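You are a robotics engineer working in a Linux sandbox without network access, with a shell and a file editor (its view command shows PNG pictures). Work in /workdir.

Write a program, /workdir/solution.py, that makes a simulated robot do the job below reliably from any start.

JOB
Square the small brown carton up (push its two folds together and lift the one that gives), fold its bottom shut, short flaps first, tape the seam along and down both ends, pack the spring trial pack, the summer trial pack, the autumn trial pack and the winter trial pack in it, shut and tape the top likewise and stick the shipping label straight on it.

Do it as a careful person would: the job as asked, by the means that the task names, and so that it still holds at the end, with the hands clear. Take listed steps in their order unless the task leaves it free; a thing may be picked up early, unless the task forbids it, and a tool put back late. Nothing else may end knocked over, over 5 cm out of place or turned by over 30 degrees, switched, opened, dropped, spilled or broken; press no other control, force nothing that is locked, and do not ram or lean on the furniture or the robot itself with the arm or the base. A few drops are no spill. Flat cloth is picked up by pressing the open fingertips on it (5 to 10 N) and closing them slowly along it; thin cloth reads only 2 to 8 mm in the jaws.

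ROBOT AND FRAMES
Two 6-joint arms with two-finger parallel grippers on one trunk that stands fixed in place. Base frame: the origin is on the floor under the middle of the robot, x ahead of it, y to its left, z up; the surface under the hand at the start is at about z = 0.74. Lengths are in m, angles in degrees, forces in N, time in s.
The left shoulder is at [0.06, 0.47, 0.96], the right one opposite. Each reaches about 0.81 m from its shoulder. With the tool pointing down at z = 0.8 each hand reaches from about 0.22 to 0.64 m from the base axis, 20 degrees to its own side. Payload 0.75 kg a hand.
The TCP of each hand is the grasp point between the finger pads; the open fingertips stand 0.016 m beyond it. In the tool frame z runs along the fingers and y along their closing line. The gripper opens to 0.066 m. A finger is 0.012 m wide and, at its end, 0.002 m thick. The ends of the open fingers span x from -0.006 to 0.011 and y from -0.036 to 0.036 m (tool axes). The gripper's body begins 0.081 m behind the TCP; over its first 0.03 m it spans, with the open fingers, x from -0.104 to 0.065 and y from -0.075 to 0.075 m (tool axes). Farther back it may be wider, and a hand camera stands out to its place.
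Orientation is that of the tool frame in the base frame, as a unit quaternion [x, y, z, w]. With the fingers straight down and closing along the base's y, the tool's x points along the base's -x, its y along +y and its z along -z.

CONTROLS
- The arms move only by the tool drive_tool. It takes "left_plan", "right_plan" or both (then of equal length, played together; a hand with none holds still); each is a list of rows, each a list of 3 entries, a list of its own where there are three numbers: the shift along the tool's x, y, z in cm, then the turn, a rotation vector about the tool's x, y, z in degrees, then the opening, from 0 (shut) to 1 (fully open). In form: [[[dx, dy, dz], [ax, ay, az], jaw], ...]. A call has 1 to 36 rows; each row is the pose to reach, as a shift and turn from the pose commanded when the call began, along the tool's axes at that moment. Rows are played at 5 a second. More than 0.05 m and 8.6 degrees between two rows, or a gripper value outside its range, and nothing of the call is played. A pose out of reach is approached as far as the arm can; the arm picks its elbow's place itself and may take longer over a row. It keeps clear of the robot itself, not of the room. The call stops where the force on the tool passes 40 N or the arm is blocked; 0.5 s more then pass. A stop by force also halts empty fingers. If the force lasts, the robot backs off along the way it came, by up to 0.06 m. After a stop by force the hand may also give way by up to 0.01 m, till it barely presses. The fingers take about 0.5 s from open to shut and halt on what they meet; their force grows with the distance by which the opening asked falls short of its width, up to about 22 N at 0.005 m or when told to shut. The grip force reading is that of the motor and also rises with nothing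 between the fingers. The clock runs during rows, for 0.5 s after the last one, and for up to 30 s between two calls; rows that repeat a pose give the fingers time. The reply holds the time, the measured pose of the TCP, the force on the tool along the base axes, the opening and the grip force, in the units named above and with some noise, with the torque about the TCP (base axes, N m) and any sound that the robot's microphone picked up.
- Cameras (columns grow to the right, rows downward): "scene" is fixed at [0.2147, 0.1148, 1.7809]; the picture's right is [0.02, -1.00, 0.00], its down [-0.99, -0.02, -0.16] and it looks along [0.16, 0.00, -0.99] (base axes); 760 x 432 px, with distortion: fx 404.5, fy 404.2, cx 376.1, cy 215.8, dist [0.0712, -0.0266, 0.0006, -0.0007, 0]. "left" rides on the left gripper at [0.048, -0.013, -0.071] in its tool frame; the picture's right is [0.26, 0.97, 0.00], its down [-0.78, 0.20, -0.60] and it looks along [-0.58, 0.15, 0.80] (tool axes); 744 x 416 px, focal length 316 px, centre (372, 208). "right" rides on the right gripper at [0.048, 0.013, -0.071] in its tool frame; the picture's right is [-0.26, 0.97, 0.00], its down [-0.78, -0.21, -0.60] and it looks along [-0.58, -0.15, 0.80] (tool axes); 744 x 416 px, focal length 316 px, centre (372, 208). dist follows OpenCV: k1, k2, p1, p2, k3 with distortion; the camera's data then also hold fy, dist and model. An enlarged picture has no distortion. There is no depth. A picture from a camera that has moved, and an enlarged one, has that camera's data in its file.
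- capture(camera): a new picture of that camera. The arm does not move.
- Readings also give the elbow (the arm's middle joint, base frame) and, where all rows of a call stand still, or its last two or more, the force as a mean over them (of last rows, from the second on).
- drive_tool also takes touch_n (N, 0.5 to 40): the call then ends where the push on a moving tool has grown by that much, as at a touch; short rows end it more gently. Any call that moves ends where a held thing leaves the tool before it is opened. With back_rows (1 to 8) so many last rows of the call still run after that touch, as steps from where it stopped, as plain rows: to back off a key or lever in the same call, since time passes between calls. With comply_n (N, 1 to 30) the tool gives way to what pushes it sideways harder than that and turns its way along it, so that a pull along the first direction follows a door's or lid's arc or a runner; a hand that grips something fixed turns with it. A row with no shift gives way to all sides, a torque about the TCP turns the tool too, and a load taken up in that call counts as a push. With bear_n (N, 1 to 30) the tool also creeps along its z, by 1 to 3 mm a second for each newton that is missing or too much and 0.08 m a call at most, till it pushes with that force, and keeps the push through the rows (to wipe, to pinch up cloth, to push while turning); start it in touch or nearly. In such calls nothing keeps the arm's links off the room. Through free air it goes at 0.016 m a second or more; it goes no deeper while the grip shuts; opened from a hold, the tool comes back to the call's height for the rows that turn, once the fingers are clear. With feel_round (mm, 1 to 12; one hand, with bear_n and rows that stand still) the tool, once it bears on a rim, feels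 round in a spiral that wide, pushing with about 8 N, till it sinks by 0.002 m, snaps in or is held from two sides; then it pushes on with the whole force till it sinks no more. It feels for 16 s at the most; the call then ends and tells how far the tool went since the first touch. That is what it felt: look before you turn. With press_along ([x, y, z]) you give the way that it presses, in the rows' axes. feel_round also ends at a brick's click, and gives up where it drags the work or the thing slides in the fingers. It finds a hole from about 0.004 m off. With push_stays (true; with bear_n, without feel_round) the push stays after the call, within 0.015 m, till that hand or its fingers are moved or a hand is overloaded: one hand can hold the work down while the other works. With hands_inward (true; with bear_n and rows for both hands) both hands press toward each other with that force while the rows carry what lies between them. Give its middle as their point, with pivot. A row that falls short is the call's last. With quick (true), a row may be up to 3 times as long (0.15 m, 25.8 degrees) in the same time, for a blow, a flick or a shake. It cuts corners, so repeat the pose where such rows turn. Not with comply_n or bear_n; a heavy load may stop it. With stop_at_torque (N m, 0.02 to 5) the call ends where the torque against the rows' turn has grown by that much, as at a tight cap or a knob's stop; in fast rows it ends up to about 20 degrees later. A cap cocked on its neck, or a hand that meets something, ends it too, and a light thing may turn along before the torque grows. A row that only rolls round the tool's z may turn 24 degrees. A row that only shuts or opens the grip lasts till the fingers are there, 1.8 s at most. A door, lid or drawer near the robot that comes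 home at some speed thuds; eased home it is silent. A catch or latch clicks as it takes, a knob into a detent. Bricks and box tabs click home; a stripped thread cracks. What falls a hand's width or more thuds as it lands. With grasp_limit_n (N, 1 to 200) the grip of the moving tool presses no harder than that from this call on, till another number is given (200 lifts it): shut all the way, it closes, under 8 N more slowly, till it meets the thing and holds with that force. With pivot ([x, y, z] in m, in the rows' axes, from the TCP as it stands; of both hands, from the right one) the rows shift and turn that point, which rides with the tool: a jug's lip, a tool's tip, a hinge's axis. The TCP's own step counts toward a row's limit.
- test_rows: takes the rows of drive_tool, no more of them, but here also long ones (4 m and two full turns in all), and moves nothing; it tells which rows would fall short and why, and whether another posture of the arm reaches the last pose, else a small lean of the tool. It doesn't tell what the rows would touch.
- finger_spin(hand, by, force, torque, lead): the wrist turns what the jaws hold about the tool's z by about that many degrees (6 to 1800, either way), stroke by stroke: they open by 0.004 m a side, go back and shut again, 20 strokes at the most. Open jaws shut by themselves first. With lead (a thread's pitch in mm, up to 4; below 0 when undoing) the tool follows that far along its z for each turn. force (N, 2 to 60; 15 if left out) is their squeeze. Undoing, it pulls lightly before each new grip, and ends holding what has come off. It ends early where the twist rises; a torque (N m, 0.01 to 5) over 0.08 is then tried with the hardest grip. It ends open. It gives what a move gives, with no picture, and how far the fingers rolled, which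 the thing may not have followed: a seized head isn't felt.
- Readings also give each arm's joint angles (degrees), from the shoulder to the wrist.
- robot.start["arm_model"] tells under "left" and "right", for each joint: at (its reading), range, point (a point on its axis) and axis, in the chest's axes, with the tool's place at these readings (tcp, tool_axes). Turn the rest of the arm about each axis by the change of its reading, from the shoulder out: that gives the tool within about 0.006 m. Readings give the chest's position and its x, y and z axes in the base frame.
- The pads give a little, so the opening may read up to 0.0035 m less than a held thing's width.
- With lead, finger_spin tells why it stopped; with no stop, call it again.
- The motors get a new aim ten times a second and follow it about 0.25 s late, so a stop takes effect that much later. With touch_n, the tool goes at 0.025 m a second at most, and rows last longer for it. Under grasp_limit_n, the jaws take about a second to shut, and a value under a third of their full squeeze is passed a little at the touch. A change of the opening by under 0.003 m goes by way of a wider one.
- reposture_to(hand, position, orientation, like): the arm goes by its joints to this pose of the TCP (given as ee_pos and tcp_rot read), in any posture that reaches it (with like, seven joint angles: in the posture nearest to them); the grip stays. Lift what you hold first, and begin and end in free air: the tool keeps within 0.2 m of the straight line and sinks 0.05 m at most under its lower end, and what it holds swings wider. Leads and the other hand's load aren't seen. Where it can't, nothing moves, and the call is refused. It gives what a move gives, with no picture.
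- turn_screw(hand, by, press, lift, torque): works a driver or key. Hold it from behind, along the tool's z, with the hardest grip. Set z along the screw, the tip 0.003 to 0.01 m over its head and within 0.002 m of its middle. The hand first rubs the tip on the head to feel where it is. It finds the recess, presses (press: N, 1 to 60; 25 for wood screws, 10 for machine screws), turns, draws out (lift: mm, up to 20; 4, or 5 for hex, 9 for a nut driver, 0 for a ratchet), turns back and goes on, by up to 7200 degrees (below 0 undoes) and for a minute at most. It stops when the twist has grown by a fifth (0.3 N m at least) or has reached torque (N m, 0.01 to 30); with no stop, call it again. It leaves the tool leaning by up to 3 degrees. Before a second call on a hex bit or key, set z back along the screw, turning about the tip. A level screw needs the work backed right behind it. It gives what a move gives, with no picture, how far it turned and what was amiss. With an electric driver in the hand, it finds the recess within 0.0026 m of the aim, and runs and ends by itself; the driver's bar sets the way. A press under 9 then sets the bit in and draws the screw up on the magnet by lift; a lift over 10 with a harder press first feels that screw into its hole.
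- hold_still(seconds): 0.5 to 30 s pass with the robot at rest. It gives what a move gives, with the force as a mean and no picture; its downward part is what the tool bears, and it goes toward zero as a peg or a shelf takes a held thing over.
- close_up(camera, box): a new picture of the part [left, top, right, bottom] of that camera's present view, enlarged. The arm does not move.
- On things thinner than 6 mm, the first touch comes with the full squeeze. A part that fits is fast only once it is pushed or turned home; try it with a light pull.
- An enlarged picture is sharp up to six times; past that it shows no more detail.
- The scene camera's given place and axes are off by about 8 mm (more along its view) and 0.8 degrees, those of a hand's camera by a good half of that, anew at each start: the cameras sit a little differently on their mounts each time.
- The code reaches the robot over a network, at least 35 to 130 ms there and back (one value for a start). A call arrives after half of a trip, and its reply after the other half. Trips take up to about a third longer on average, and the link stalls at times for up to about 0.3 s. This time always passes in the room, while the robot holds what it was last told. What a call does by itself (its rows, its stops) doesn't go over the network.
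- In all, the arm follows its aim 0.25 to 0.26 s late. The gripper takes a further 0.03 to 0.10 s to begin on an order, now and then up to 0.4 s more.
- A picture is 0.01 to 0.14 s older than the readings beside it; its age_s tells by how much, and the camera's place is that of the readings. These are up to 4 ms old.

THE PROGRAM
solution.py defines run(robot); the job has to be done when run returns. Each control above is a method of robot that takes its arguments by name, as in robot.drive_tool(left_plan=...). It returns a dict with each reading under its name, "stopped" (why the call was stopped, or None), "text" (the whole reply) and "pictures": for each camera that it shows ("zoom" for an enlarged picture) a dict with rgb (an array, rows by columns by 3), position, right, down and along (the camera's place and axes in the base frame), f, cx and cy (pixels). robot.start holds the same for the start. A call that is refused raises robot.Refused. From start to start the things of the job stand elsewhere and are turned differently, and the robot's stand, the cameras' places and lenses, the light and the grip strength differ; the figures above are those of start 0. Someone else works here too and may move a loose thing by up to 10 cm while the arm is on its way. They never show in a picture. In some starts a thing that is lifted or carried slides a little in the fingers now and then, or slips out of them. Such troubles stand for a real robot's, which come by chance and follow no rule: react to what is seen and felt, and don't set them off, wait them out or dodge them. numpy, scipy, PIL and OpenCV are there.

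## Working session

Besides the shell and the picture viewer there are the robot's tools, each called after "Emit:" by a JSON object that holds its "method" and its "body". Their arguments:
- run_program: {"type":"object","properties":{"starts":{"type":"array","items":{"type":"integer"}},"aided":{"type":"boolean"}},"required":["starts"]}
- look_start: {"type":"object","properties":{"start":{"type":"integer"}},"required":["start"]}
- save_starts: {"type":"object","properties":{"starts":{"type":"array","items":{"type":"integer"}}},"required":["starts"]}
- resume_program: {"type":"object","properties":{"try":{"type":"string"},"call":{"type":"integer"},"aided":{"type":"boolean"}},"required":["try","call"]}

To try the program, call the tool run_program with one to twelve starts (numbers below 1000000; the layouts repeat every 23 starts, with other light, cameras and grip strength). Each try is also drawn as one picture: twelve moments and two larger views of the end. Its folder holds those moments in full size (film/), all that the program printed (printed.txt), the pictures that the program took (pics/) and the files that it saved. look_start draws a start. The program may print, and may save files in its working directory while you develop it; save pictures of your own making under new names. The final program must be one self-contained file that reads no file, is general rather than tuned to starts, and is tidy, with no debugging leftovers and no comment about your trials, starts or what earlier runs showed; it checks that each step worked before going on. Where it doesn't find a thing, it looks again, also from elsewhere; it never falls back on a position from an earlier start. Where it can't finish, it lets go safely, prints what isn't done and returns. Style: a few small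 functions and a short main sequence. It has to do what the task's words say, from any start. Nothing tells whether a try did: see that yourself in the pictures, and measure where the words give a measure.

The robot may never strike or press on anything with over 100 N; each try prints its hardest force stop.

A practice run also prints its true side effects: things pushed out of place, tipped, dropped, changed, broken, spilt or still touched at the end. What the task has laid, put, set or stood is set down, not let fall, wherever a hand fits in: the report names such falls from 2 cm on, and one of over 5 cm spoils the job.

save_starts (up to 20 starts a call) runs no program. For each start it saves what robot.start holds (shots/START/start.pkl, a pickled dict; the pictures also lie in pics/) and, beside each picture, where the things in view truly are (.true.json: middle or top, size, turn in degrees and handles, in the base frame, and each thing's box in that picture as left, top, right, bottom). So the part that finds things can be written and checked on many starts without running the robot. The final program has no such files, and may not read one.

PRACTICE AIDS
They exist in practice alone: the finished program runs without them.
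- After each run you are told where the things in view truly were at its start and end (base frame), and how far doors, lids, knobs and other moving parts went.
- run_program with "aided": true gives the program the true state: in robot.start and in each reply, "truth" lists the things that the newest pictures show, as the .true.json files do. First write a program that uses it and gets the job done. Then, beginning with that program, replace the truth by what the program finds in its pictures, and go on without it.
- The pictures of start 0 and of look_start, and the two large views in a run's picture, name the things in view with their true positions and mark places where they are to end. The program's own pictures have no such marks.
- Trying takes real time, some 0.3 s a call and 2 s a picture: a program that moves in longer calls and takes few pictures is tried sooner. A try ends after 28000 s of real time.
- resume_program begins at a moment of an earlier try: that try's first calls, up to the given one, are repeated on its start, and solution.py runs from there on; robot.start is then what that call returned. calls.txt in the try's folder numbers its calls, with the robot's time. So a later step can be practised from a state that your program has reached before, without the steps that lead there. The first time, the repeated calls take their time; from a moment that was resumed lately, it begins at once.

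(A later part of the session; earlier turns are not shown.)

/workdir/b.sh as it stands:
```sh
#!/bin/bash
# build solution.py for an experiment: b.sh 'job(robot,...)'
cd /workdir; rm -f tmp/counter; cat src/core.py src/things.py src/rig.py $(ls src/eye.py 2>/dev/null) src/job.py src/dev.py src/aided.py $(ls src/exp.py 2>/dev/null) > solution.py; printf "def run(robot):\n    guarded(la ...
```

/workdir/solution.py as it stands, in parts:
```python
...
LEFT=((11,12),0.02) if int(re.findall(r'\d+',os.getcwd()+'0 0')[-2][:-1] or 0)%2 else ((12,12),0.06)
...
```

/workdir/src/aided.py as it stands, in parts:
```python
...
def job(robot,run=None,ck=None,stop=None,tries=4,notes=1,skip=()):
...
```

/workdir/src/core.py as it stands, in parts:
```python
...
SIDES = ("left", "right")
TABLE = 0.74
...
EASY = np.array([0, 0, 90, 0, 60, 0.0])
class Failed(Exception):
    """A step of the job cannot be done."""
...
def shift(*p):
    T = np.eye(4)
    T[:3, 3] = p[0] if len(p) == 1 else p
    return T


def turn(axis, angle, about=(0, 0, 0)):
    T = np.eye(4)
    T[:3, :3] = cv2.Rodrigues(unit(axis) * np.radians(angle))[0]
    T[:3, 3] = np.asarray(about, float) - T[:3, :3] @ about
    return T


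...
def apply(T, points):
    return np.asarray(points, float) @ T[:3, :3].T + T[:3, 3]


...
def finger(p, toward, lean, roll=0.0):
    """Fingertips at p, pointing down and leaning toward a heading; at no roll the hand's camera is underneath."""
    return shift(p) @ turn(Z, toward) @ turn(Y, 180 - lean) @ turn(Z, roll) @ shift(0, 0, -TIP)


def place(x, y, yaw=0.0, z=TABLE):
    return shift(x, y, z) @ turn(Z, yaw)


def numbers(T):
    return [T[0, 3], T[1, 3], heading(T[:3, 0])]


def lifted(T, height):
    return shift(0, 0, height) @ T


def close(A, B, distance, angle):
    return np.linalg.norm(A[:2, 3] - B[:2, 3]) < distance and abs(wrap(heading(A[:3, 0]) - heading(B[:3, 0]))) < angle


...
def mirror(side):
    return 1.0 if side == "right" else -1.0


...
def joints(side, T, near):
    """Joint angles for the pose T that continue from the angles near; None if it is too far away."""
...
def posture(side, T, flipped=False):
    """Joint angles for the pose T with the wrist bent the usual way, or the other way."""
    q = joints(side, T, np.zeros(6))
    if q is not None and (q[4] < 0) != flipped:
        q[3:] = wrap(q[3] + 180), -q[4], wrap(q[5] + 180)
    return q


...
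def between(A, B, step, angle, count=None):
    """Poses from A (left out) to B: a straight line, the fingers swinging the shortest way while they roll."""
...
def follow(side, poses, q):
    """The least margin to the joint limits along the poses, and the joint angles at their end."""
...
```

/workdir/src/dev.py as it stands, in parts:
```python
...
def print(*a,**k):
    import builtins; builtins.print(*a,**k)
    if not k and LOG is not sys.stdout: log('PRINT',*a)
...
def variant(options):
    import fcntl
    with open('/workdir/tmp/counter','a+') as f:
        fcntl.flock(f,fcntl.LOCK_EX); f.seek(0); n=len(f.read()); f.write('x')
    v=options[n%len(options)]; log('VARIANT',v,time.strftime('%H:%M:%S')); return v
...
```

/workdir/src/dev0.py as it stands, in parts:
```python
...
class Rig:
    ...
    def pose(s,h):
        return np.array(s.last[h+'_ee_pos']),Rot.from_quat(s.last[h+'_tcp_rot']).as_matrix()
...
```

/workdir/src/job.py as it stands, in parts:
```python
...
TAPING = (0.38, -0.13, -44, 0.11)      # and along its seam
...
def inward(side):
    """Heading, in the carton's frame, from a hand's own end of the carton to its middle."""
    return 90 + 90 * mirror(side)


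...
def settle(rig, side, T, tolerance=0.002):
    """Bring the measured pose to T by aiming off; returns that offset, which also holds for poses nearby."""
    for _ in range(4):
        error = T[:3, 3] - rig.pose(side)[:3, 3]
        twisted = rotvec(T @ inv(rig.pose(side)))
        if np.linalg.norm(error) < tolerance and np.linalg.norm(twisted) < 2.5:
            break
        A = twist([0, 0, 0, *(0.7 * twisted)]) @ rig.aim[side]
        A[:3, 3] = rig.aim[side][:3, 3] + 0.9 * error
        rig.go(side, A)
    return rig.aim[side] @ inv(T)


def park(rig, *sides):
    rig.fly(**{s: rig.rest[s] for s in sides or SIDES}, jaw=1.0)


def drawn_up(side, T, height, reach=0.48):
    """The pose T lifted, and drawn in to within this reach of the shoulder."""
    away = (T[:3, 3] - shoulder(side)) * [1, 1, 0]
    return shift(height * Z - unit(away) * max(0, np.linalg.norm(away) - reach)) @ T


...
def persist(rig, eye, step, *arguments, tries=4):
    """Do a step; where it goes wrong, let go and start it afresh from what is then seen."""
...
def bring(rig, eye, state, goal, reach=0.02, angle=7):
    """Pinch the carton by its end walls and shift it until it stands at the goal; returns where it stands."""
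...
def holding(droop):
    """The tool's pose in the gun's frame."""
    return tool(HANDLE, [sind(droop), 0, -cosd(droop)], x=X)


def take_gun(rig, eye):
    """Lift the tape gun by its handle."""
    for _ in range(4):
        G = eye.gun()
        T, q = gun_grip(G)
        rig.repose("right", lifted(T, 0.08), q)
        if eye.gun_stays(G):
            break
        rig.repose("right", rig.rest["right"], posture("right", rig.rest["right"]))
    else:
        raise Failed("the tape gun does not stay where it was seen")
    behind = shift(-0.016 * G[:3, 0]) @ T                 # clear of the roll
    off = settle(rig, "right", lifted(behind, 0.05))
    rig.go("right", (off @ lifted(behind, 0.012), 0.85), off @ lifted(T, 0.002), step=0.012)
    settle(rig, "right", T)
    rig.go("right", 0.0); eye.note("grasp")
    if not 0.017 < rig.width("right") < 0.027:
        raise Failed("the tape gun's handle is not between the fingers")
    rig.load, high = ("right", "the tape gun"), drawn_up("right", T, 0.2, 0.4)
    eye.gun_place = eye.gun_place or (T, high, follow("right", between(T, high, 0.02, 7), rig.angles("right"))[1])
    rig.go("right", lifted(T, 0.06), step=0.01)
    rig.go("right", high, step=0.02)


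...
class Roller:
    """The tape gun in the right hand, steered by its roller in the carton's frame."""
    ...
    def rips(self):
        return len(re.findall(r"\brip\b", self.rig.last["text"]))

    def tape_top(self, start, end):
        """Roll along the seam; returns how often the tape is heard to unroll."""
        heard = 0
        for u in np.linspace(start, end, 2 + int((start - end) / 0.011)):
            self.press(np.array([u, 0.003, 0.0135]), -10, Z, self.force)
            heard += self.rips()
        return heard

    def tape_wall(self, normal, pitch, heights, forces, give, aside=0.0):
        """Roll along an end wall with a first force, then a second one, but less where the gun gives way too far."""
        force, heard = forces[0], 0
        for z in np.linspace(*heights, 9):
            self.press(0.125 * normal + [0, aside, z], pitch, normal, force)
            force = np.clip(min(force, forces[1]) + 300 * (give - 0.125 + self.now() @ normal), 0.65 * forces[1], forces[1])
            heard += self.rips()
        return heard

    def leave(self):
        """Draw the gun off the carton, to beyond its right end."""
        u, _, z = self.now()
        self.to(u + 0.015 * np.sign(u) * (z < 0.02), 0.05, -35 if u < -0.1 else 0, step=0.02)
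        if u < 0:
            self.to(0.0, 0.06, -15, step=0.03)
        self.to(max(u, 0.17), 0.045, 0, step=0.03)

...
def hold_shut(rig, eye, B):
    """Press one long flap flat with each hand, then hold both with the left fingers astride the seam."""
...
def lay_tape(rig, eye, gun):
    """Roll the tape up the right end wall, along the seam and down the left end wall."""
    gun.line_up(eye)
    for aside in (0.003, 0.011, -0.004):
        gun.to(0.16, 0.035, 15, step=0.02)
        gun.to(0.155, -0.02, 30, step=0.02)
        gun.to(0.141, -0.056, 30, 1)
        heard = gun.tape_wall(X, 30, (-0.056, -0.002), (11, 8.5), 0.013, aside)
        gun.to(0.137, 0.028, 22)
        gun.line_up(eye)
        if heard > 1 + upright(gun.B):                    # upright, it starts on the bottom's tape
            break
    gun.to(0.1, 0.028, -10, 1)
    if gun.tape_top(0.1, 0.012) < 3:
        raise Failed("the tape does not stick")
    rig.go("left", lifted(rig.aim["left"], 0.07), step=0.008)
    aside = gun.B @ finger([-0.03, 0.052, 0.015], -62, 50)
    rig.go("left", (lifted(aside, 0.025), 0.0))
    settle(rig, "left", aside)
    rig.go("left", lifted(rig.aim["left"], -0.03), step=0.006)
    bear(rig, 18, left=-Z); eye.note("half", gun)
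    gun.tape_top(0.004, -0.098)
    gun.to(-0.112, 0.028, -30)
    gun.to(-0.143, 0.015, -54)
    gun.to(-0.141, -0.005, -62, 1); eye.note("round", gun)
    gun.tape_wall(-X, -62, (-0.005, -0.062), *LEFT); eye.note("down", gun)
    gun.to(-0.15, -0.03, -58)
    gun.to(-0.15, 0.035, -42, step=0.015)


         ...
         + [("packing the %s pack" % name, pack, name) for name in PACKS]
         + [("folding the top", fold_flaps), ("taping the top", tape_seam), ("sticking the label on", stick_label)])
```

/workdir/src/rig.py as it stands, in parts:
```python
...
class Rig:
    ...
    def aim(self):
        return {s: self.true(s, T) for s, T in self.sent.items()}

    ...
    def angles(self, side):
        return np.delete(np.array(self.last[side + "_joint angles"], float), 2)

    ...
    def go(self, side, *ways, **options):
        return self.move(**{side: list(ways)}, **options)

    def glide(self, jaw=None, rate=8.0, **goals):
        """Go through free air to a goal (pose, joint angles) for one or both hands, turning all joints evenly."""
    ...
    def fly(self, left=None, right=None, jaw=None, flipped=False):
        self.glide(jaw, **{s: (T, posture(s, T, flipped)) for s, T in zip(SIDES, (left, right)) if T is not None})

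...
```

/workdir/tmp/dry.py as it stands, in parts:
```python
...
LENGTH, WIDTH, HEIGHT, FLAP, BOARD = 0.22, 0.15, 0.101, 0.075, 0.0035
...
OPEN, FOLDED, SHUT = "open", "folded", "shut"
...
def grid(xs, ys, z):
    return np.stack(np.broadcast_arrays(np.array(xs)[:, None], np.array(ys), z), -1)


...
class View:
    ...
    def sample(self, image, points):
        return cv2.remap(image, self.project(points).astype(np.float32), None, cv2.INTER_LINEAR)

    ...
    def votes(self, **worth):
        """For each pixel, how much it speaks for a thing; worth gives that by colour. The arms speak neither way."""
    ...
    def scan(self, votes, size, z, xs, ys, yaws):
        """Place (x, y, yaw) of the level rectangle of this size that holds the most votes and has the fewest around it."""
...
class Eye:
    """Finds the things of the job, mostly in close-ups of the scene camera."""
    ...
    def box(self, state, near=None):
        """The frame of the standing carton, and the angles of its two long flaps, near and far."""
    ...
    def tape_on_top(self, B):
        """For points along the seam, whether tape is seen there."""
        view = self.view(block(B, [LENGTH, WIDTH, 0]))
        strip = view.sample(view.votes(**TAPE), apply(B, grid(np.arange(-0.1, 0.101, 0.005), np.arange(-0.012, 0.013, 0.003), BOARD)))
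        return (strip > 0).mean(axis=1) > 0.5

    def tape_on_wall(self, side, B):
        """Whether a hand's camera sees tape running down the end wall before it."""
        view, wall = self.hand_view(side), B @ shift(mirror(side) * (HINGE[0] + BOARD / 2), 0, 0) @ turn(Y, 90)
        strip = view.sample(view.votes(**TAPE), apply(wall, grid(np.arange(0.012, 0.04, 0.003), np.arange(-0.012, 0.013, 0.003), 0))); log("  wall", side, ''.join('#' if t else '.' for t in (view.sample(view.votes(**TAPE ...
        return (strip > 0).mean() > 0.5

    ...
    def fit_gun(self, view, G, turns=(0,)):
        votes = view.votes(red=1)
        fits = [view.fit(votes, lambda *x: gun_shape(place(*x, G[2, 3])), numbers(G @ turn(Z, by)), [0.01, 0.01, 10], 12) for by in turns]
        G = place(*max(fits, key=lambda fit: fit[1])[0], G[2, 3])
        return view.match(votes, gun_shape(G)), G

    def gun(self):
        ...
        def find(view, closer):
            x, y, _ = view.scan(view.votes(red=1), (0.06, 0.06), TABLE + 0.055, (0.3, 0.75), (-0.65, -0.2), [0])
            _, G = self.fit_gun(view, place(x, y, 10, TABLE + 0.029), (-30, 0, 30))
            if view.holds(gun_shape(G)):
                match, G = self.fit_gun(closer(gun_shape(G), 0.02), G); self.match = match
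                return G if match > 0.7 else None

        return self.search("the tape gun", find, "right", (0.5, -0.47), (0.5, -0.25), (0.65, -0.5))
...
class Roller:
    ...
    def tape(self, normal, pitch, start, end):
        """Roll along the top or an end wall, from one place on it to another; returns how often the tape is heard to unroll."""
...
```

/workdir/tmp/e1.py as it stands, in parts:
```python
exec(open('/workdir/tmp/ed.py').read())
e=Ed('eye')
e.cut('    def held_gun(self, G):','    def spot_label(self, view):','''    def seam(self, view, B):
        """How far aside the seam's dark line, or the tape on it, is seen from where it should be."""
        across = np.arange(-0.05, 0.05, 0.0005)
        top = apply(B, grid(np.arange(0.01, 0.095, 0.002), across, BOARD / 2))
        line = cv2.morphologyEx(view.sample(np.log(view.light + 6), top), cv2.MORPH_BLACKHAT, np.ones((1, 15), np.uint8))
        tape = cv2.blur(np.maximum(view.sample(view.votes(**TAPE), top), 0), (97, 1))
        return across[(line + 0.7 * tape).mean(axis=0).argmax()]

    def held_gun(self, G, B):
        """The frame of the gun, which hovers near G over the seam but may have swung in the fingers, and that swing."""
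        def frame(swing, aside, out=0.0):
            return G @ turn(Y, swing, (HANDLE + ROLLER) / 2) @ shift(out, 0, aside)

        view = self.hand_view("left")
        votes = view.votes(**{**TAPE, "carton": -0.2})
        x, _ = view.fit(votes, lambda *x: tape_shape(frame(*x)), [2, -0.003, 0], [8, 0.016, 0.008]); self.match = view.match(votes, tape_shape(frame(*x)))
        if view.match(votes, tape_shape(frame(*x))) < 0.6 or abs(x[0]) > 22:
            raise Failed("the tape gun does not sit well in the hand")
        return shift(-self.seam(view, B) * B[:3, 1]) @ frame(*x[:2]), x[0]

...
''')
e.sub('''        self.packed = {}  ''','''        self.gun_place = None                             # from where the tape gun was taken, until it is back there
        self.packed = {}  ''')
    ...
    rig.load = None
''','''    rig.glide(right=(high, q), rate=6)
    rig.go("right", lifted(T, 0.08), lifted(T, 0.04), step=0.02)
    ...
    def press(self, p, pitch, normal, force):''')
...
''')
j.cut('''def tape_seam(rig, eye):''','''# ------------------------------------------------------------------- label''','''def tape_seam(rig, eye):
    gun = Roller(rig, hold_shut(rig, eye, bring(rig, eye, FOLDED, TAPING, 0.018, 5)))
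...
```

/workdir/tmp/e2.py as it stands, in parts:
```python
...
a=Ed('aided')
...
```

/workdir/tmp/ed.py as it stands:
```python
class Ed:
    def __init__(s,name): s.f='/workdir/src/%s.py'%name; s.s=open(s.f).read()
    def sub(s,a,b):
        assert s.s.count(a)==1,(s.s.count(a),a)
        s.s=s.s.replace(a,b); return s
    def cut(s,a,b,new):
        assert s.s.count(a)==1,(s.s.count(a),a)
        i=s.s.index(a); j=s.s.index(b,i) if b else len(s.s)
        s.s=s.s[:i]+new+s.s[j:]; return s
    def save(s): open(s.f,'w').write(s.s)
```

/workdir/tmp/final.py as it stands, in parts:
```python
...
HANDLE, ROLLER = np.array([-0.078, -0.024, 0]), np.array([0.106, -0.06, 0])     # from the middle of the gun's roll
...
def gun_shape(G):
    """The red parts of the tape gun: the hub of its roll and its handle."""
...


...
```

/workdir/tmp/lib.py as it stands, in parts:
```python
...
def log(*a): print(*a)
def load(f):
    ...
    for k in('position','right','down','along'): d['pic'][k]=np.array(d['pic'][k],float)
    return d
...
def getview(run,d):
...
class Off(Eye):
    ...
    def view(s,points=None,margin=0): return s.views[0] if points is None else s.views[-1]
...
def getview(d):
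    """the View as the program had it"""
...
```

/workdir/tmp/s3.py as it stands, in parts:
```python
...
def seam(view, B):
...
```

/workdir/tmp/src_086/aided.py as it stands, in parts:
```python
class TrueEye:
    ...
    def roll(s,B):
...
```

View /workdir/tmp/a.png

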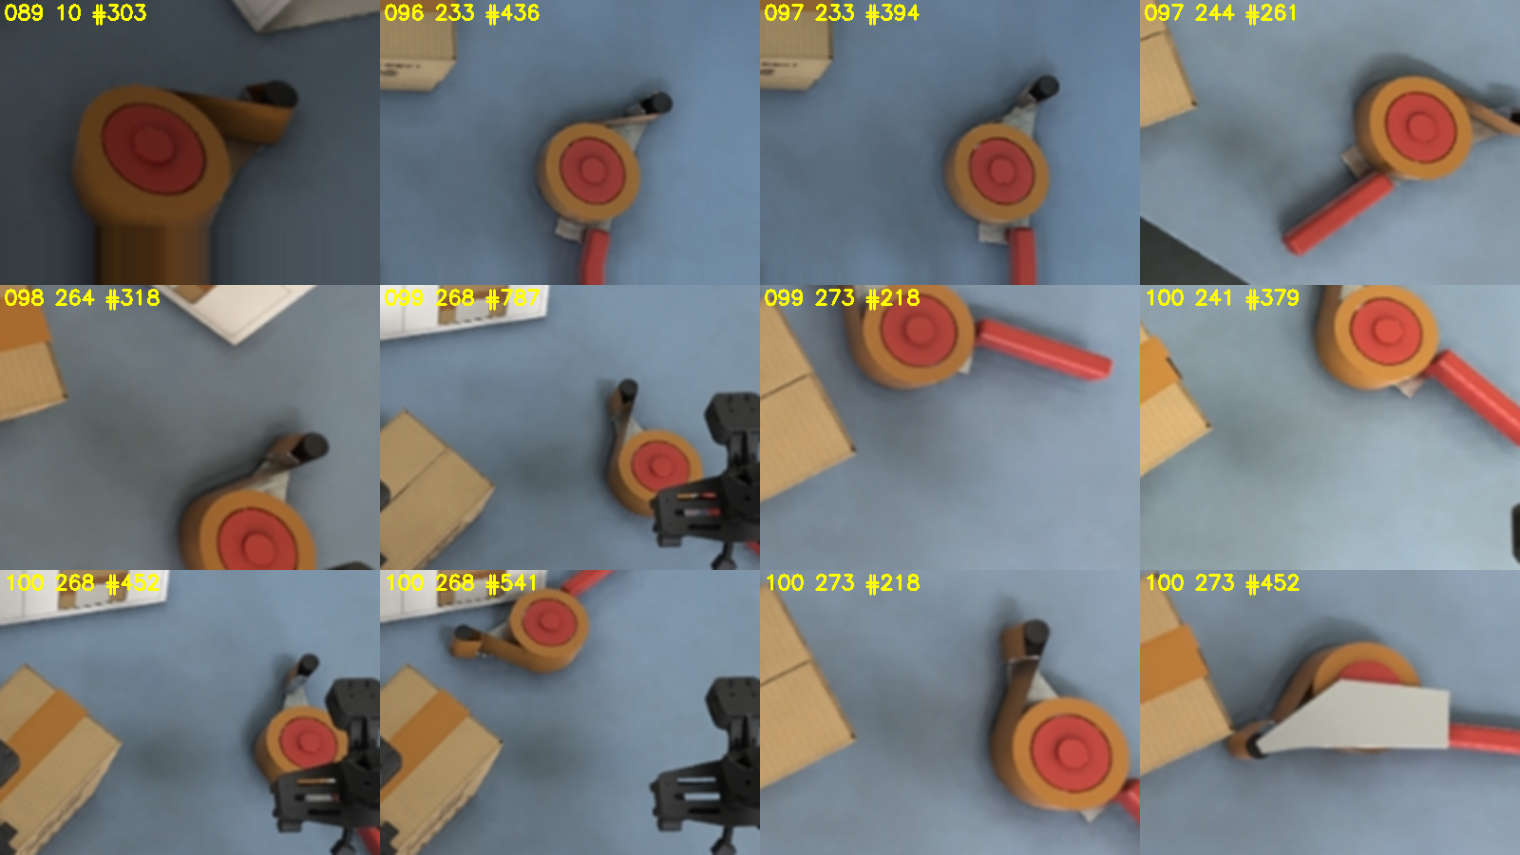

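```bash
cd /workdir; rm -rf tmp/src_100; cp -r src tmp/src_100; rm src/exp.py; cat > tmp/e.py <<'E'
exec(open('/workdir/tmp/ed.py').read())
e=Ed('eye')
e.cut('    def seam(self, view, B):','    def held_gun','''    def seam(self, view, B):
        """How far aside the seam's right end is seen from where it should be: a dark line, or midway between the edges of tape."""
        found, middles = [], np.arange(64, 137)
        for by in range(-3, 4):
            top = apply(B @ turn(Z, by, 0.1 * X), grid(np.arange(-0.035, 0.075, 0.002), 0.0005 * np.arange(-100, 101), BOARD / 2))
            red = np.median(view.sample(view.chroma, top)[..., 0], axis=1)
            tone = np.log(np.float32(view.sample(view.rgb, top[np.cumprod(red > red[0] - 0.1) > 0])) + 6)
            line = cv2.morphologyEx(tone.mean(axis=2), cv2.MORPH_BLACKHAT, np.ones((1, 15), np.uint8)).mean(axis=0)
            edge = np.linalg.norm(np.median(np.roll(tone, 3, axis=1) - np.roll(tone, -3, axis=1), axis=0), axis=1).clip(0, 0.25)
            pair = np.max([np.sqrt(edge[middles - half] * edge[middles + half]) for half in range(40, 57)], axis=0)
            score = np.maximum(line[middles] - 0.1, 0) + pair - 0.0005 * np.abs(middles - 100)
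            found.append((score.max() - 0.003 * abs(by), 0.0005 * (middles[score.argmax()] - 100)))
        return max(found)[1]

''')
e.sub("abs(x[0]) > 22","abs(x[0] - 4) > 14")
e.sub("(0.3, 0.75), (-0.65, -0.2), [0])\n            _, G = self.fit_gun(view, place(x, y, 10, TABLE + 0.029), (-30, 0, 30))","(0.3, 0.75), (-0.65, -0.2), [0])\n            _, G = self.fit_gun(view, place(x, y, 10, TABLE + 0.029), range(-180, 180, 30))")
e.sub("self.gun_place = None                             # from where the tape gun was taken, until it is back there","self.gun_place = None                             # where the tape gun lay, until it is back there")
e.save()
j=Ed('job')
j.cut('def take_gun(rig, eye):','    for _ in range(4):\n        G = eye.gun()','''def drag_gun(rig, G, goal):
    """Take the lying gun by its handle from above and slide it to the goal."""
    def ease(grip):
        q = posture("right", lifted(G @ grip, 0.09))
        return -99 if q is None else follow("right", [T @ grip for T in path], q)[0]

    path = [G] + between(G, goal, 0.015, 6)
    grip = max([shift(-0.015 * X) @ holding(droop) @ turn(Z, way) for droop in (0, 25, -20) for way in (0, 180)], key=ease)
    rig.fly(right=lifted(G @ grip, 0.09), jaw=1.0)
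    off = settle(rig, "right", lifted(G @ grip, 0.06))
    rig.go("right", off @ G @ grip, 0.0, step=0.01)
    rig.go("right", *[off @ lifted(T @ grip, 0.012) for T in path], None, step=0.012, angle=6)
    rig.go("right", 1.0)
    rig.go("right", lifted(rig.aim["right"], 0.08), step=0.015)
    park(rig, "right")


def fetch_gun(rig, eye):
    """Bring the tape gun back to its place if it has slipped out of the hand."""
    for _ in range(3):
        G = None if eye.gun_place is None else eye.gun()
        if G is None or close(G, eye.gun_place, 0.04, 25):
            eye.gun_place = None
            return
        drag_gun(rig, G, eye.gun_place)
    raise Failed("the tape gun has not followed the hand")


def take_gun(rig, eye):
    """Lift the tape gun by its handle; returns the way back: the pose that took it, one high above and its joint angles."""
''')
j.cut('    rig.load, high = ("right", "the tape gun")','    rig.glide(right=(high, q), rate=6)','''    rig.load, eye.gun_place, high = ("right", "the tape gun"), G, drawn_up("right", T, 0.2, 0.4)
    q = follow("right", between(T, high, 0.02, 7), rig.angles("right"))[1]
    rig.go("right", lifted(T, 0.06), step=0.01)
    rig.go("right", high, step=0.02)
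    return T, high, q


def return_gun(rig, eye, T, high, q):
''')
j.cut('    def tape_wall(self','            heard += self.rips()\n        return heard\n\n    def leave','''    def tape_wall(self, normal, pitch, heights, forces, aside=0.0):
        """Roll along an end wall, pressing within these forces: enough to stick, too little to wrench the gun round."""
        force, heard = forces[1], 0
        for z in np.linspace(*heights, 9):
            self.press(0.125 * normal + [0, aside, z], pitch, normal, force)
            force = np.clip(force + 0.5 * (7 - self.rig.force("right") @ self.B[:3, :3] @ normal), *forces)
''')
j.sub("(11, 8.5), 0.013, aside)","(9.5, 11.5), aside)").sub("(-0.005, -0.062), *LEFT)","(-0.005, -0.062), (12, 12))")
j.cut('def tape_seam(rig, eye):','# ------------------------------------------------------------------- label','''def sealed(rig, eye):
    """Whether tape is seen along the seam and down both end walls."""
    B = eye.box(SHUT)[0]; log("  tape", ''.join('#' if t else '.' for t in eye.tape_on_top(B)))
    if eye.tape_on_top(B).mean() < 0.9:
        return False
    rig.fly(**{s: B @ turn(X, 12 * mirror(s)) @ finger([0.19 * mirror(s), 0, 0.02], inward(s), 15) for s in SIDES}, jaw=1.0)
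    walls = [eye.tape_on_wall(s, B) for s in SIDES]
    park(rig)
    return all(walls)


def tape_seam(rig, eye):
    if eye.tape_on_top(eye.standing).mean() > 0.6 and sealed(rig, eye):
        return
    fetch_gun(rig, eye)
    gun = Roller(rig, hold_shut(rig, eye, bring(rig, eye, FOLDED, TAPING, 0.018, 5)))
    way_back, T = take_gun(rig, eye), gun.pose([0.175, 0, 0.04], 10)
    rig.glide(right=(T, joints("right", T, EASY)), rate=6)
    try:
        lay_tape(rig, eye, gun)
    finally:
        if rig.load:
            gun.leave()
            return_gun(rig, eye, *way_back)
    rig.go("left", lifted(rig.pose("left"), 0.08), step=0.012)
    park(rig, "left")
    if not sealed(rig, eye):
        raise Failed("the tape does not run along the seam and down both ends")


''')
j.sub('("sticking the label on", stick_label)])','("sticking the label on", stick_label),\n            ("putting the tape gun back", fetch_gun)])')
j.save()
E
python3 tmp/e.py; cat > src/exp.py <<'E'
def gun_test(robot):
    g,eye=job(robot,stop=1)
    home=eye.gun(); yaw=variant([125,-70,170,80])
    drag_gun(g,home,place(0.53,-0.42,yaw,home[2,3])); eye.gun_place=home
    persist(g,eye,fetch_gun); log('done',g.last['clock'])
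E
./b.sh 'gun_test(robot)'; cat > tmp/g9.py <<'E'
exec(open('/workdir/tmp/lib.py').read())
import time
n=0
for r in sorted(glob.glob('runs/09[7-9]_*')+glob.glob('runs/100_*')):
    for f in sorted(glob.glob(r+'/data/*_gun_scene*'))[:3]:
        d=load(f); v=getview(d); x,y,_=v.scan(v.votes(red=1),(0.06,0.06),TABLE+0.055,(0.3,0.75),(-0.65,-0.2),[0])
        t=time.time(); a=Eye.fit_gun(None,v,place(x,y,10,TABLE+0.029),range(-180,180,30)); t=time.time()-t; b=Eye.fit_gun(None,v,place(x,y,10,TABLE+0.029),(-30,0,30)); n+=1
        if not close(a[1],b[1],0.005,4): print(f,a[0],numbers(a[1]),b[0],numbers(b[1]),t)
print(n)
E
(timeout 500 python3 tmp/g9.py > tmp/g9.txt 2>&1 &)
```

```text
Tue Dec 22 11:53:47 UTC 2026
```

Emit:
{"method": "run_program", "body": {"starts": [268,273,241,264], "aided": true}}

```text
start 268: the program ran to its end; ended at 165 s after 75 calls; force stops 0; side effects: none; picture: runs/101_start268/film.png
truly, at the start (base frame, m): small brown carton middle [0.459, -0.066, 0.742], turned -104.0 degrees; spring trial pack middle [0.283, 0.343, 0.76], turned -18.0 degrees; small brown carton inside top [0.416, -0.055, 0.818], turned -104.0 degrees; summer trial pack middle [0.338, 0.15, 0.76], turned -15.0 degrees; autumn trial pack middle [0.476, 0.328, 0.76], turned -133.0 degrees; winter trial pack middle [0.464, 0.158, 0.76], turned -41.0 degrees; shipping label middle [0.617, 0.159, 0.815], turned -76.0 degrees; small brown carton left bottom flap middle [0.385, -0.011, 0.748], turned to 0.0 degrees (shut 90.0, open 0.0); small brown carton front bottom flap middle [0.373, -0.044, 0.742], turned to 0.0 degrees (shut 90.0, open 0.0); small brown carton left wall middle [0.468, -0.032, 0.748], turned to 2.0 degrees (shut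 90.0, open 0.0); small brown carton back bottom flap middle [0.336, -0.19, 0.751], turned to 0.0 degrees (shut 90.0, open 0.0); small brown carton back wall middle [0.422, -0.211, 0.751], turned to 178.0 degrees (shut 90.0, open 0.0); small brown carton left top flap middle [0.55, -0.053, 0.748], turned to 0.0 degrees (shut 90.0, open 0.0); small brown carton front top flap middle [0.545, -0.088, 0.742], turned to 0.0 degrees (shut 90.0, open 0.0); small brown carton back top flap middle [0.508, -0.233, 0.751], turned to 0.0 degrees (shut 90.0, open 0.0); label feeder middle [0.642, 0.165, 0.777], turned -76.0 degrees
truly, at the end (base frame, m): small brown carton middle [0.462, -0.064, 0.742], turned -111.0 degrees; spring trial pack middle [0.283, 0.343, 0.76], turned -18.0 degrees; small brown carton inside top [0.42, -0.048, 0.818], turned -111.0 degrees; summer trial pack middle [0.338, 0.15, 0.76], turned -15.0 degrees; autumn trial pack middle [0.476, 0.328, 0.76], turned -133.0 degrees; winter trial pack middle [0.464, 0.158, 0.76], turned -41.0 degrees; shipping label middle [0.617, 0.159, 0.815], turned -76.0 degrees; red tape gun middle [0.406, -0.502, 0.769], turned 23.0 degrees; small brown carton right wall middle [0.396, -0.237, 0.744], turned to 2.0 degrees (shut 90.0, open 0.0); small brown carton back bottom flap middle [0.326, -0.172, 0.751], turned to 0.0 degrees (shut 90.0, open 0.0); small brown carton back wall middle [0.409, -0.204, 0.751], turned to 178.0 degrees (shut 90.0, open 0.0); small brown carton right top flap middle [0.476, -0.267, 0.744], turned to -0.0 degrees (shut 90.0, open 0.0); small brown carton back top flap middle [0.492, -0.235, 0.751], turned to 0.0 degrees (shut 90.0, open 0.0)
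truly, parts that move: small brown carton left bottom flap turns from 90 (shut) to 0 (open) degrees: 0 at the start, 0 to 0 on the way, 0 at the end; small brown carton front bottom flap turns from 90 (shut) to 0 (open) degrees: 0 at the start, 0 to 0 on the way, 0 at the end; small brown carton left wall turns from 90 (shut) to 0 (open) degrees: 2 at the start, 2 to 2 on the way, 2 at the end; small brown carton back bottom flap turns from 90 (shut) to 0 (open) degrees: 0 at the start, 0 to 0 on the way, 0 at the end; small brown carton back wall turns from 90 (shut) to 0 (open) degrees: 178 at the start, 178 to 178 on the way, 178 at the end; small brown carton left top flap turns from 90 (shut) to 0 (open) degrees: 0 at the start, 0 to 0 on the way, 0 at the end; small brown carton front top flap turns from 90 (shut) to 0 (open) degrees: 0 at the start, 0 to 0 on the way, 0 at the end; small brown carton back top flap turns from 90 (shut) to 0 (open) degrees: 0 at the start, 0 to 0 on the way, 0 at the end

start 273: the program ran to its end; ended at 159 s after 73 calls; force stops 0; side effects: none; picture: runs/101_start273/film.png
truly, at the start (base frame, m): spring trial pack middle [0.305, 0.27, 0.76], turned -88.0 degrees; small brown carton inside top [0.355, -0.045, 0.818], turned -90.0 degrees; summer trial pack middle [0.377, 0.191, 0.76], turned -106.0 degrees; autumn trial pack middle [0.43, 0.27, 0.76], turned -91.0 degrees; winter trial pack middle [0.441, 0.348, 0.76], turned 96.0 degrees; shipping label middle [0.555, 0.23, 0.815], turned -90.0 degrees; small brown carton left bottom flap middle [0.315, -0.01, 0.748], turned to 0.0 degrees (shut 90.0, open 0.0); small brown carton front bottom flap middle [0.311, -0.045, 0.742], turned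 to 0.0 degrees (shut 90.0, open 0.0); small brown carton left wall middle [0.4, -0.01, 0.748], turned to 2.0 degrees (shut 90.0, open 0.0); label feeder middle [0.581, 0.23, 0.777], turned -90.0 degrees; small brown carton back bottom flap middle [0.311, -0.195, 0.751], turned to 0.0 degrees (shut 90.0, open 0.0); small brown carton left top flap middle [0.485, -0.01, 0.748], turned to 0.0 degrees (shut 90.0, open 0.0); small brown carton front top flap middle [0.489, -0.045, 0.742], turned to 0.0 degrees (shut 90.0, open 0.0); small brown carton back wall middle [0.4, -0.195, 0.751], turned to 178.0 degrees (shut 90.0, open 0.0); small brown carton back top flap middle [0.489, -0.195, 0.751], turned to 0.0 degrees (shut 90.0, open 0.0)
truly, at the end (base frame, m): small brown carton middle [0.4, -0.045, 0.742], turned -90.0 degrees; spring trial pack middle [0.305, 0.27, 0.76], turned -88.0 degrees; small brown carton inside top [0.355, -0.045, 0.818], turned -90.0 degrees; summer trial pack middle [0.377, 0.191, 0.76], turned -106.0 degrees; autumn trial pack middle [0.43, 0.27, 0.76], turned -91.0 degrees; winter trial pack middle [0.441, 0.348, 0.76], turned 96.0 degrees; shipping label middle [0.555, 0.23, 0.815], turned -90.0 degrees; red tape gun middle [0.406, -0.479, 0.769], turned 9.0 degrees; small brown carton right bottom flap middle [0.315, -0.23, 0.744], turned to -0.0 degrees (shut 90.0, open 0.0); small brown carton back bottom flap middle [0.311, -0.195, 0.751], turned to 0.0 degrees (shut 90.0, open 0.0); small brown carton right wall middle [0.4, -0.23, 0.744], turned to 2.0 degrees (shut 90.0, open 0.0); small brown carton back wall middle [0.4, -0.195, 0.751], turned to 178.0 degrees (shut 90.0, open 0.0); small brown carton back top flap middle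 [0.489, -0.195, 0.751], turned to 0.0 degrees (shut 90.0, open 0.0)
truly, parts that move: small brown carton left bottom flap turns from 90 (shut) to 0 (open) degrees: 0 at the start, 0 to 0 on the way, 0 at the end; small brown carton front bottom flap turns from 90 (shut) to 0 (open) degrees: 0 at the start, 0 to 0 on the way, -0 at the end; small brown carton left wall turns from 90 (shut) to 0 (open) degrees: 2 at the start, 2 to 2 on the way, 2 at the end; small brown carton back bottom flap turns from 90 (shut) to 0 (open) degrees: 0 at the start, 0 to 0 on the way, 0 at the end; small brown carton left top flap turns from 90 (shut) to 0 (open) degrees: 0 at the start, 0 to 0 on the way, 0 at the end; small brown carton front top flap turns from 90 (shut) to 0 (open) degrees: 0 at the start, 0 to 0 on the way, 0 at the end; small brown carton back wall turns from 90 (shut) to 0 (open) degrees: 178 at the start, 178 to 178 on the way, 178 at the end; small brown carton back top flap turns from 90 (shut) to 0 (open) degrees: 0 at the start, 0 to 0 on the way, 0 at the end

start 241: the program ran to its end; ended at 186 s after 76 calls; force stops 0; side effects: none; picture: runs/101_start241/film.png
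truly, at the start (base frame, m): small brown carton middle [0.387, -0.12, 0.742], turned -88.0 degrees; spring trial pack middle [0.31, 0.357, 0.76], turned -109.0 degrees; small brown carton inside top [0.343, -0.122, 0.818], turned -88.0 degrees; summer trial pack middle [0.29, 0.193, 0.76], turned 73.0 degrees; autumn trial pack middle [0.442, 0.344, 0.76], turned 149.0 degrees; winter trial pack middle [0.438, 0.142, 0.76], turned 128.0 degrees; shipping label middle [0.575, 0.172, 0.815], turned -97.0 degrees; small brown carton left bottom flap middle [0.301, -0.088, 0.748], turned to 0.0 degrees (shut 90.0, open 0.0); small brown carton left wall middle [0.386, -0.085, 0.748], turned to 2.0 degrees (shut 90.0, open 0.0); small brown carton front bottom flap middle [0.298, -0.123, 0.742], turned to 0.0 degrees (shut 90.0, open 0.0); label feeder middle [0.601, 0.168, 0.777], turned -97.0 degrees; small brown carton left top flap middle [0.471, -0.083, 0.748], turned to 0.0 degrees (shut 90.0, open 0.0); small brown carton front top flap middle [0.476, -0.118, 0.742], turned to 0.0 degrees (shut 90.0, open 0.0); small brown carton back bottom flap middle [0.303, -0.273, 0.751], turned to 0.0 degrees (shut 90.0, open 0.0); small brown carton back wall middle [0.392, -0.27, 0.751], turned to 178.0 degrees (shut 90.0, open 0.0); small brown carton back top flap middle [0.48, -0.267, 0.751], turned to 0.0 degrees (shut 90.0, open 0.0)
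truly, at the end (base frame, m): small brown carton middle [0.385, -0.101, 0.742], turned -111.0 degrees; spring trial pack middle [0.31, 0.357, 0.76], turned -109.0 degrees; small brown carton inside top [0.343, -0.084, 0.818], turned -111.0 degrees; summer trial pack middle [0.29, 0.193, 0.76], turned 73.0 degrees; autumn trial pack middle [0.442, 0.344, 0.76], turned 149.0 degrees; winter trial pack middle [0.438, 0.142, 0.76], turned 128.0 degrees; shipping label middle [0.575, 0.172, 0.815], turned -97.0 degrees; red tape gun middle [0.416, -0.504, 0.769], turned 18.0 degrees; small brown carton right top flap middle [0.396, -0.304, 0.744], turned to -0.0 degrees (shut 90.0, open 0.0); small brown carton back wall middle [0.33, -0.24, 0.751], turned to 178.0 degrees (shut 90.0, open 0.0); small brown carton back top flap middle [0.413, -0.273, 0.751], turned to 0.0 degrees (shut 90.0, open 0.0); small brown carton back bottom flap middle [0.247, -0.208, 0.751], turned to 0.0 degrees (shut 90.0, open 0.0)
truly, parts that move: small brown carton left bottom flap turns from 90 (shut) to 0 (open) degrees: 0 at the start, 0 to 0 on the way, 0 at the end; small brown carton left wall turns from 90 (shut) to 0 (open) degrees: 2 at the start, 2 to 2 on the way, 2 at the end; small brown carton front bottom flap turns from 90 (shut) to 0 (open) degrees: 0 at the start, 0 to 0 on the way, 0 at the end; small brown carton left top flap turns from 90 (shut) to 0 (open) degrees: 0 at the start, 0 to 0 on the way, 0 at the end; small brown carton front top flap turns from 90 (shut) to 0 (open) degrees: 0 at the start, 0 to 0 on the way, 0 at the end; small brown carton back bottom flap turns from 90 (shut) to 0 (open) degrees: 0 at the start, 0 to 0 on the way, 0 at the end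; small brown carton back wall turns from 90 (shut) to 0 (open) degrees: 178 at the start, 178 to 178 on the way, 178 at the end; small brown carton back top flap turns from 90 (shut) to 0 (open) degrees: 0 at the start, 0 to 0 on the way, 0 at the end

start 264: the program ran to its end; ended at 179 s after 79 calls; force stops 0; side effects: none; picture: runs/101_start264/film.png
truly, at the start (base frame, m): spring trial pack middle [0.31, 0.357, 0.76], turned -109.0 degrees; small brown carton inside top [0.343, -0.122, 0.818], turned -88.0 degrees; summer trial pack middle [0.29, 0.193, 0.76], turned 73.0 degrees; autumn trial pack middle [0.442, 0.344, 0.76], turned 149.0 degrees; winter trial pack middle [0.438, 0.142, 0.76], turned 128.0 degrees; shipping label middle [0.575, 0.172, 0.815], turned -97.0 degrees; small brown carton left wall middle [0.386, -0.085, 0.748], turned to 2.0 degrees (shut 90.0, open 0.0); small brown carton left bottom flap middle [0.301, -0.088, 0.748], turned to 0.0 degrees (shut 90.0, open 0.0); small brown carton front bottom flap middle [0.298, -0.123, 0.742], turned to 0.0 degrees (shut 90.0, open 0.0); small brown carton left top flap middle [0.471, -0.083, 0.748], turned to 0.0 degrees (shut 90.0, open 0.0); small brown carton front top flap middle [0.476, -0.118, 0.742], turned to 0.0 degrees (shut 90.0, open 0.0); label feeder middle [0.601, 0.168, 0.777], turned -97.0 degrees; small brown carton back wall middle [0.392, -0.27, 0.751], turned to 178.0 degrees (shut 90.0, open 0.0); small brown carton back bottom flap middle [0.303, -0.273, 0.751], turned to 0.0 degrees (shut 90.0, open 0.0); small brown carton back top flap middle [0.48, -0.267, 0.751], turned to 0.0 degrees (shut 90.0, open 0.0); leaflet middle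 [0.728, -0.207, 0.873], turned -93.0 degrees
truly, at the end (base frame, m): small brown carton middle [0.379, -0.114, 0.742], turned -84.0 degrees; spring trial pack middle [0.31, 0.357, 0.76], turned -109.0 degrees; small brown carton inside top [0.335, -0.119, 0.818], turned -84.0 degrees; summer trial pack middle [0.29, 0.193, 0.76], turned 73.0 degrees; autumn trial pack middle [0.442, 0.344, 0.76], turned 149.0 degrees; winter trial pack middle [0.438, 0.142, 0.76], turned 128.0 degrees; shipping label middle [0.575, 0.172, 0.815], turned -97.0 degrees; red tape gun middle [0.416, -0.498, 0.769], turned 19.0 degrees; small brown carton back bottom flap middle [0.306, -0.272, 0.751], turned to 0.0 degrees (shut 90.0, open 0.0); small brown carton back wall middle [0.395, -0.263, 0.751], turned to 178.0 degrees (shut 90.0, open 0.0); small brown carton back top flap middle [0.483, -0.254, 0.751], turned to 0.0 degrees (shut 90.0, open 0.0); small brown carton front bottom flap middle [0.291, -0.123, 0.742], turned to 0.0 degrees (shut 90.0, open 0.0); small brown carton left bottom flap middle [0.291, -0.088, 0.748], turned to 0.0 degrees (shut 90.0, open 0.0)
truly, parts that move: small brown carton left wall turns from 90 (shut) to 0 (open) degrees: 2 at the start, 2 to 2 on the way, 2 at the end; small brown carton left bottom flap turns from 90 (shut) to 0 (open) degrees: 0 at the start, 0 to 0 on the way, 0 at the end; small brown carton front bottom flap turns from 90 (shut) to 0 (open) degrees: 0 at the start, 0 to 0 on the way, 0 at the end; small brown carton left top flap turns from 90 (shut) to 0 (open) degrees: 0 at the start, 0 to 0 on the way, 0 at the end; small brown carton front top flap turns from 90 (shut) to 0 (open) degrees: 0 at the start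, 0 to 0 on the way, 0 at the end; small brown carton back wall turns from 90 (shut) to 0 (open) degrees: 178 at the start, 178 to 178 on the way, 178 at the end; small brown carton back bottom flap turns from 90 (shut) to 0 (open) degrees: 0 at the start, 0 to 0 on the way, 0 at the end; small brown carton back top flap turns from 90 (shut) to 0 (open) degrees: 0 at the start, 0 to 0 on the way, 0 at the end
```

```bash
cd /workdir; cat tmp/g9.txt; for r in runs/101_*; do echo $r; sed -n '/FINISHED/,$p' $r/log.txt | cut -c1-220; done
```

```text
runs/098_start260/data/0237_gun_scene.pkl 0.0 [np.float64(0.5319072664687846), np.float64(-0.5622950710628815), 160.08428045868854] 0.0 [np.float64(0.5316713506941019), np.float64(-0.5619185985653423), -20.179349165464444] 1.3524885177612305
runs/098_start260/data/0519_gun_scene.pkl 0.0 [np.float64(0.4156713506941017), np.float64(-0.5859185985653423), -170.17934916546446] 0.0 [np.float64(0.4156713506941017), np.float64(-0.5859185985653423), -20.179349165464444] 1.3282372951507568
runs/099_start266/data/0227_gun_scene.pkl 0.0 [np.float64(0.5161794649004676), np.float64(-0.5261201141922875), -49.899023850967424] 0.0 [np.float64(0.5156713506941019), np.float64(-0.5259185985653423), -20.179349165464444] 1.0568079948425293
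runs/099_start266/data/0593_gun_scene.pkl 0.0 [np.float64(0.5596713506941019), np.float64(-0.6379185985653424), -170.17934916546446] 0.0 [np.float64(0.5596713506941019), np.float64(-0.6379185985653424), -20.179349165464444] 0.821922779083252
runs/099_start273/data/0244_gun_scene.pkl 0.9629892110824585 [np.float64(0.554980147025952), np.float64(-0.3243635295275794), 93.24830838303905] 0.7983116507530212 [np.float64(0.5593208840514928), np.float64(-0.3176842924636453), 90.52369664110542] 1.7467150688171387
runs/099_start274/data/0635_gun_scene.pkl 0.9865891337394714 [np.float64(0.4817966241571565), np.float64(-0.3937258048262833), 70.94061635943346] 0.9900862574577332 [np.float64(0.4821192841803177), np.float64(-0.3937880220193951), 45.15150189945541] 0.9260644912719727
runs/100_start268/data/0561_gun_scene.pkl 0.9397702217102051 [np.float64(0.6295600287225265), np.float64(-0.38022750627543755), 127.83197225615982] 0.5750465393066406 [np.float64(0.6318625000564009), np.float64(-0.3790133500479671), -34.751853533016785] 1.653935432434082
runs/100_start273/data/0479_gun_scene.pkl 0.0 [np.float64(0.731745571392452), np.float64(-0.6421922960123927), -169.8618291300473] 0.0 [np.float64(0.731671350694102), np.float64(-0.6419185985653424), 9.820650834535547] 1.3920562267303467
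88
runs/101_start241
FINISHED call 51 t 127.6
  gun #53 0.441 -0.494 16 err (-9 -7 0.3) m0.96 1.8s
VARIANT 170 11:57:46
  gun #64 0.525 -0.425 170 err (-10 -10 -0.3) m0.94 2.0s
  gun #76 0.439 -0.492 18 err (-9 -7 0.1) m0.96 2.3s
done 184.2
runs/101_start264
FINISHED call 51 t 124.5
  gun #55 0.439 -0.491 17 err (-11 -4 1.1) m0.98 3.5s
VARIANT 80 11:57:48
  gun #65 0.530 -0.424 79 err (-7 -9 0.6) m0.94 2.0s
  gun #79 0.438 -0.482 20 err (-10 -4 1.0) m0.98 4.3s
done 178.5
runs/101_start268
FINISHED call 50 t 112.5
  gun #52 0.438 -0.480 22 err (1 4 1.4) m0.97 1.9s
VARIANT 125 11:57:36
  gun #63 0.530 -0.426 126 err (-1 4 1.3) m0.94 1.8s
  gun #75 0.437 -0.477 24 err (1 4 0.9) m0.97 1.4s
done 163.5
runs/101_start273
FINISHED call 51 t 117.7
  gun #53 0.448 -0.465 11 err (-0 -3 0.7) m0.95 2.0s
VARIANT -70 11:57:36
  gun #63 0.530 -0.430 -70 err (1 -5 0.4) m0.93 1.5s
  gun #73 0.441 -0.469 10 err (1 -3 0.7) m0.94 1.8s
done 157.8
```

```bash
cd /workdir; cat > tmp/g9.py <<'E'
exec(open('/workdir/tmp/lib.py').read())
from multiprocessing import Pool
def one(f):
    d=load(f); v=getview(d); x,y,_=v.scan(v.votes(red=1),(0.06,0.06),TABLE+0.055,(0.3,0.75),(-0.65,-0.2),[0])
    m,G=Eye.fit_gun(None,v,place(x,y,10,TABLE+0.029),(-20,20,60))
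    h=(v.sample(v.votes(red=1),apply(G,grid(np.arange(-0.18,-0.07,0.005),[-0.0247],0.014)))>0).mean()
    return f[5:],round(m,2),round(h,2)
fs=[f for r in sorted(glob.glob('runs/09[5-9]_*')+glob.glob('runs/100_*')) for f in sorted(glob.glob(r+'/data/????_gun_zoom*')+glob.glob(r+'/data/????_gun_right*'))]
R=Pool(6).map(one,fs); print(len(R)); print([r for r in R if r[2]<0.7])
E
python3 tmp/g9.py; grep -A8 'gun #636' runs/099_start274/log.txt | cut -c1-150; nproc
```

```text
183
[('095_start232/data/0239_gun_zoom.pkl', 0.97, np.float64(0.64)), ('095_start232/data/0313_gun_zoom.pkl', 0.96, np.float64(0.5)), ('095_start232/data/0568_gun_zoom.pkl', 0.96, np.float64(0.64)), ('095_start239/data/0318_gun_zoom.pkl', 0.56, np.float64(0.0)), ('095_start239/data/0320_gun_right.pkl', 0.0, np.float64(0.0)), ('095_start239/data/0323_gun_right.pkl', 0.47, np.float64(0.0)), ('095_start239/data/0326_gun_right.pkl', 0.56, np.float64(0.0)), ('095_start239/data/0356_gun_zoom.pkl', 0.56, np.float64(0.0)), ('095_start239/data/0358_gun_right.pkl', 0.0, np.float64(0.0)), ('095_start239/data/0361_gun_right.pkl', 0.46, np.float64(0.0)), ('095_start239/data/0364_gun_right.pkl', 0.56, np.float64(0.0)), ('095_start241/data/0237_gun_zoom.pkl', 0.95, np.float64(0.59)), ('095_start241/data/0335_gun_zoom.pkl', 0.95, np.float64(0.64)), ('095_start241/data/0589_gun_zoom.pkl', 0.96, np.float64(0.59)), ('095_start241/data/0655_gun_zoom.pkl', 0.96, np.float64(0.68)), ('095_start241/data/0720_gun_zoom.pkl', 0.96, np.float64(0.64)), ('098_start259/data/0545_gun_zoom.pkl', 0.94, np.float64(0.5)), ('099_start268/data/0328_gun_zoom.pkl', 0.97, np.float64(0.36)), ('099_start268/data/0429_gun_zoom.pkl', 0.95, np.float64(0.41)), ('099_start268/data/0685_gun_zoom.pkl', 0.93, np.float64(0.41)), ('099_start268/data/0778_gun_zoom.pkl',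 0.95, np.float64(0.68)), ('099_start268/data/0807_gun_zoom.pkl', 0.97, np.float64(0.05)), ('100_start241/data/0239_gun_zoom.pkl', 0.96, np.float64(0.45)), ('100_start268/data/0246_gun_zoom.pkl', 0.97, np.float64(0.36)), ('100_start268/data/0483_gun_zoom.pkl', 0.96, np.float64(0.23)), ('100_start268/data/0562_gun_zoom.pkl', 0.96, np.float64(0.09)), ('100_start268/data/0570_gun_zoom.pkl', 0.91, np.float64(0.09)), ('100_start268/data/0578_gun_zoom.pkl', 0.8, np.float64(0.18)), ('100_start268/data/0586_gun_zoom.pkl', 0.79, np.float64(0.18)), ('100_start268/data/0614_gun_zoom.pkl', 0.8, np.float64(0.18)), ('100_start268/data/0622_gun_zoom.pkl', 0.8, np.float64(0.18)), ('100_start268/data/0630_gun_zoom.pkl', 0.66, np.float64(0.0)), ('100_start268/data/0638_gun_zoom.pkl', 0.6, np.float64(0.0)), ('100_start268/data/0665_gun_zoom.pkl', 0.91, np.float64(0.09)), ('100_start268/data/0673_gun_zoom.pkl', 0.59, np.float64(0.0)), ('100_start268/data/0681_gun_zoom.pkl', 0.91, np.float64(0.09)), ('100_start268/data/0689_gun_zoom.pkl', 0.59, np.float64(0.0)), ('100_start273/data/0247_gun_right.pkl', 0.96, np.float64(0.68)), ('100_start273/data/0481_gun_right.pkl', 0.33, np.float64(0.0)), ('100_start273/data/0484_gun_right.pkl', 0.43, np.float64(0.5)), ('100_start273/data/0487_gun_right.pkl', 0.38, np.float64(0.0)), ('100_start273/data/0508_gun_right.pkl', 0.33, np.float64(0.0)), ('100_start273/data/0511_gun_right.pkl', 0.44, np.float64(0.5)), ('100_start273/data/0514_gun_right.pkl', 0.3, np.float64(0.41)), ('100_start273/data/0535_gun_right.pkl', 0.33, np.float64(0.0)), ('100_start273/data/0538_gun_right.pkl', 0.43, np.float64(0.55)), ('100_start273/data/0541_gun_right.pkl', 0.31, np.float64(0.41))]
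2
```

```bash
cd /workdir; rm src/exp.py; cat > tmp/e.py <<'E'
exec(open('/workdir/tmp/ed.py').read())
e=Ed('eye')
e.sub('''                match, G = self.fit_gun(closer(gun_shape(G), 0.02), G); self.match = match
                return G if match > 0.7 else None
''','''                view = closer(gun_shape(G), 0.02)
                match, G = self.fit_gun(view, G); self.match = match
                handle = view.sample(view.votes(red=1), apply(G, grid(np.arange(-0.18, -0.07, 0.005), HANDLE[1:2], 0.014)))
                return G if match > 0.7 and (handle > 0).mean() > 0.2 else None
''').save()
E
python3 tmp/e.py; python3 mk.py tmp/final.py; python3 -m pyflakes tmp/final.py; df -h /workdir | tail -1; ./b.sh 'job(robot,notes=2)'
```

```text
1870 lines
/dev/vda        252G  9.3G   72G  12% /
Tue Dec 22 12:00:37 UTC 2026
python3.13: No module named pyflakes
```

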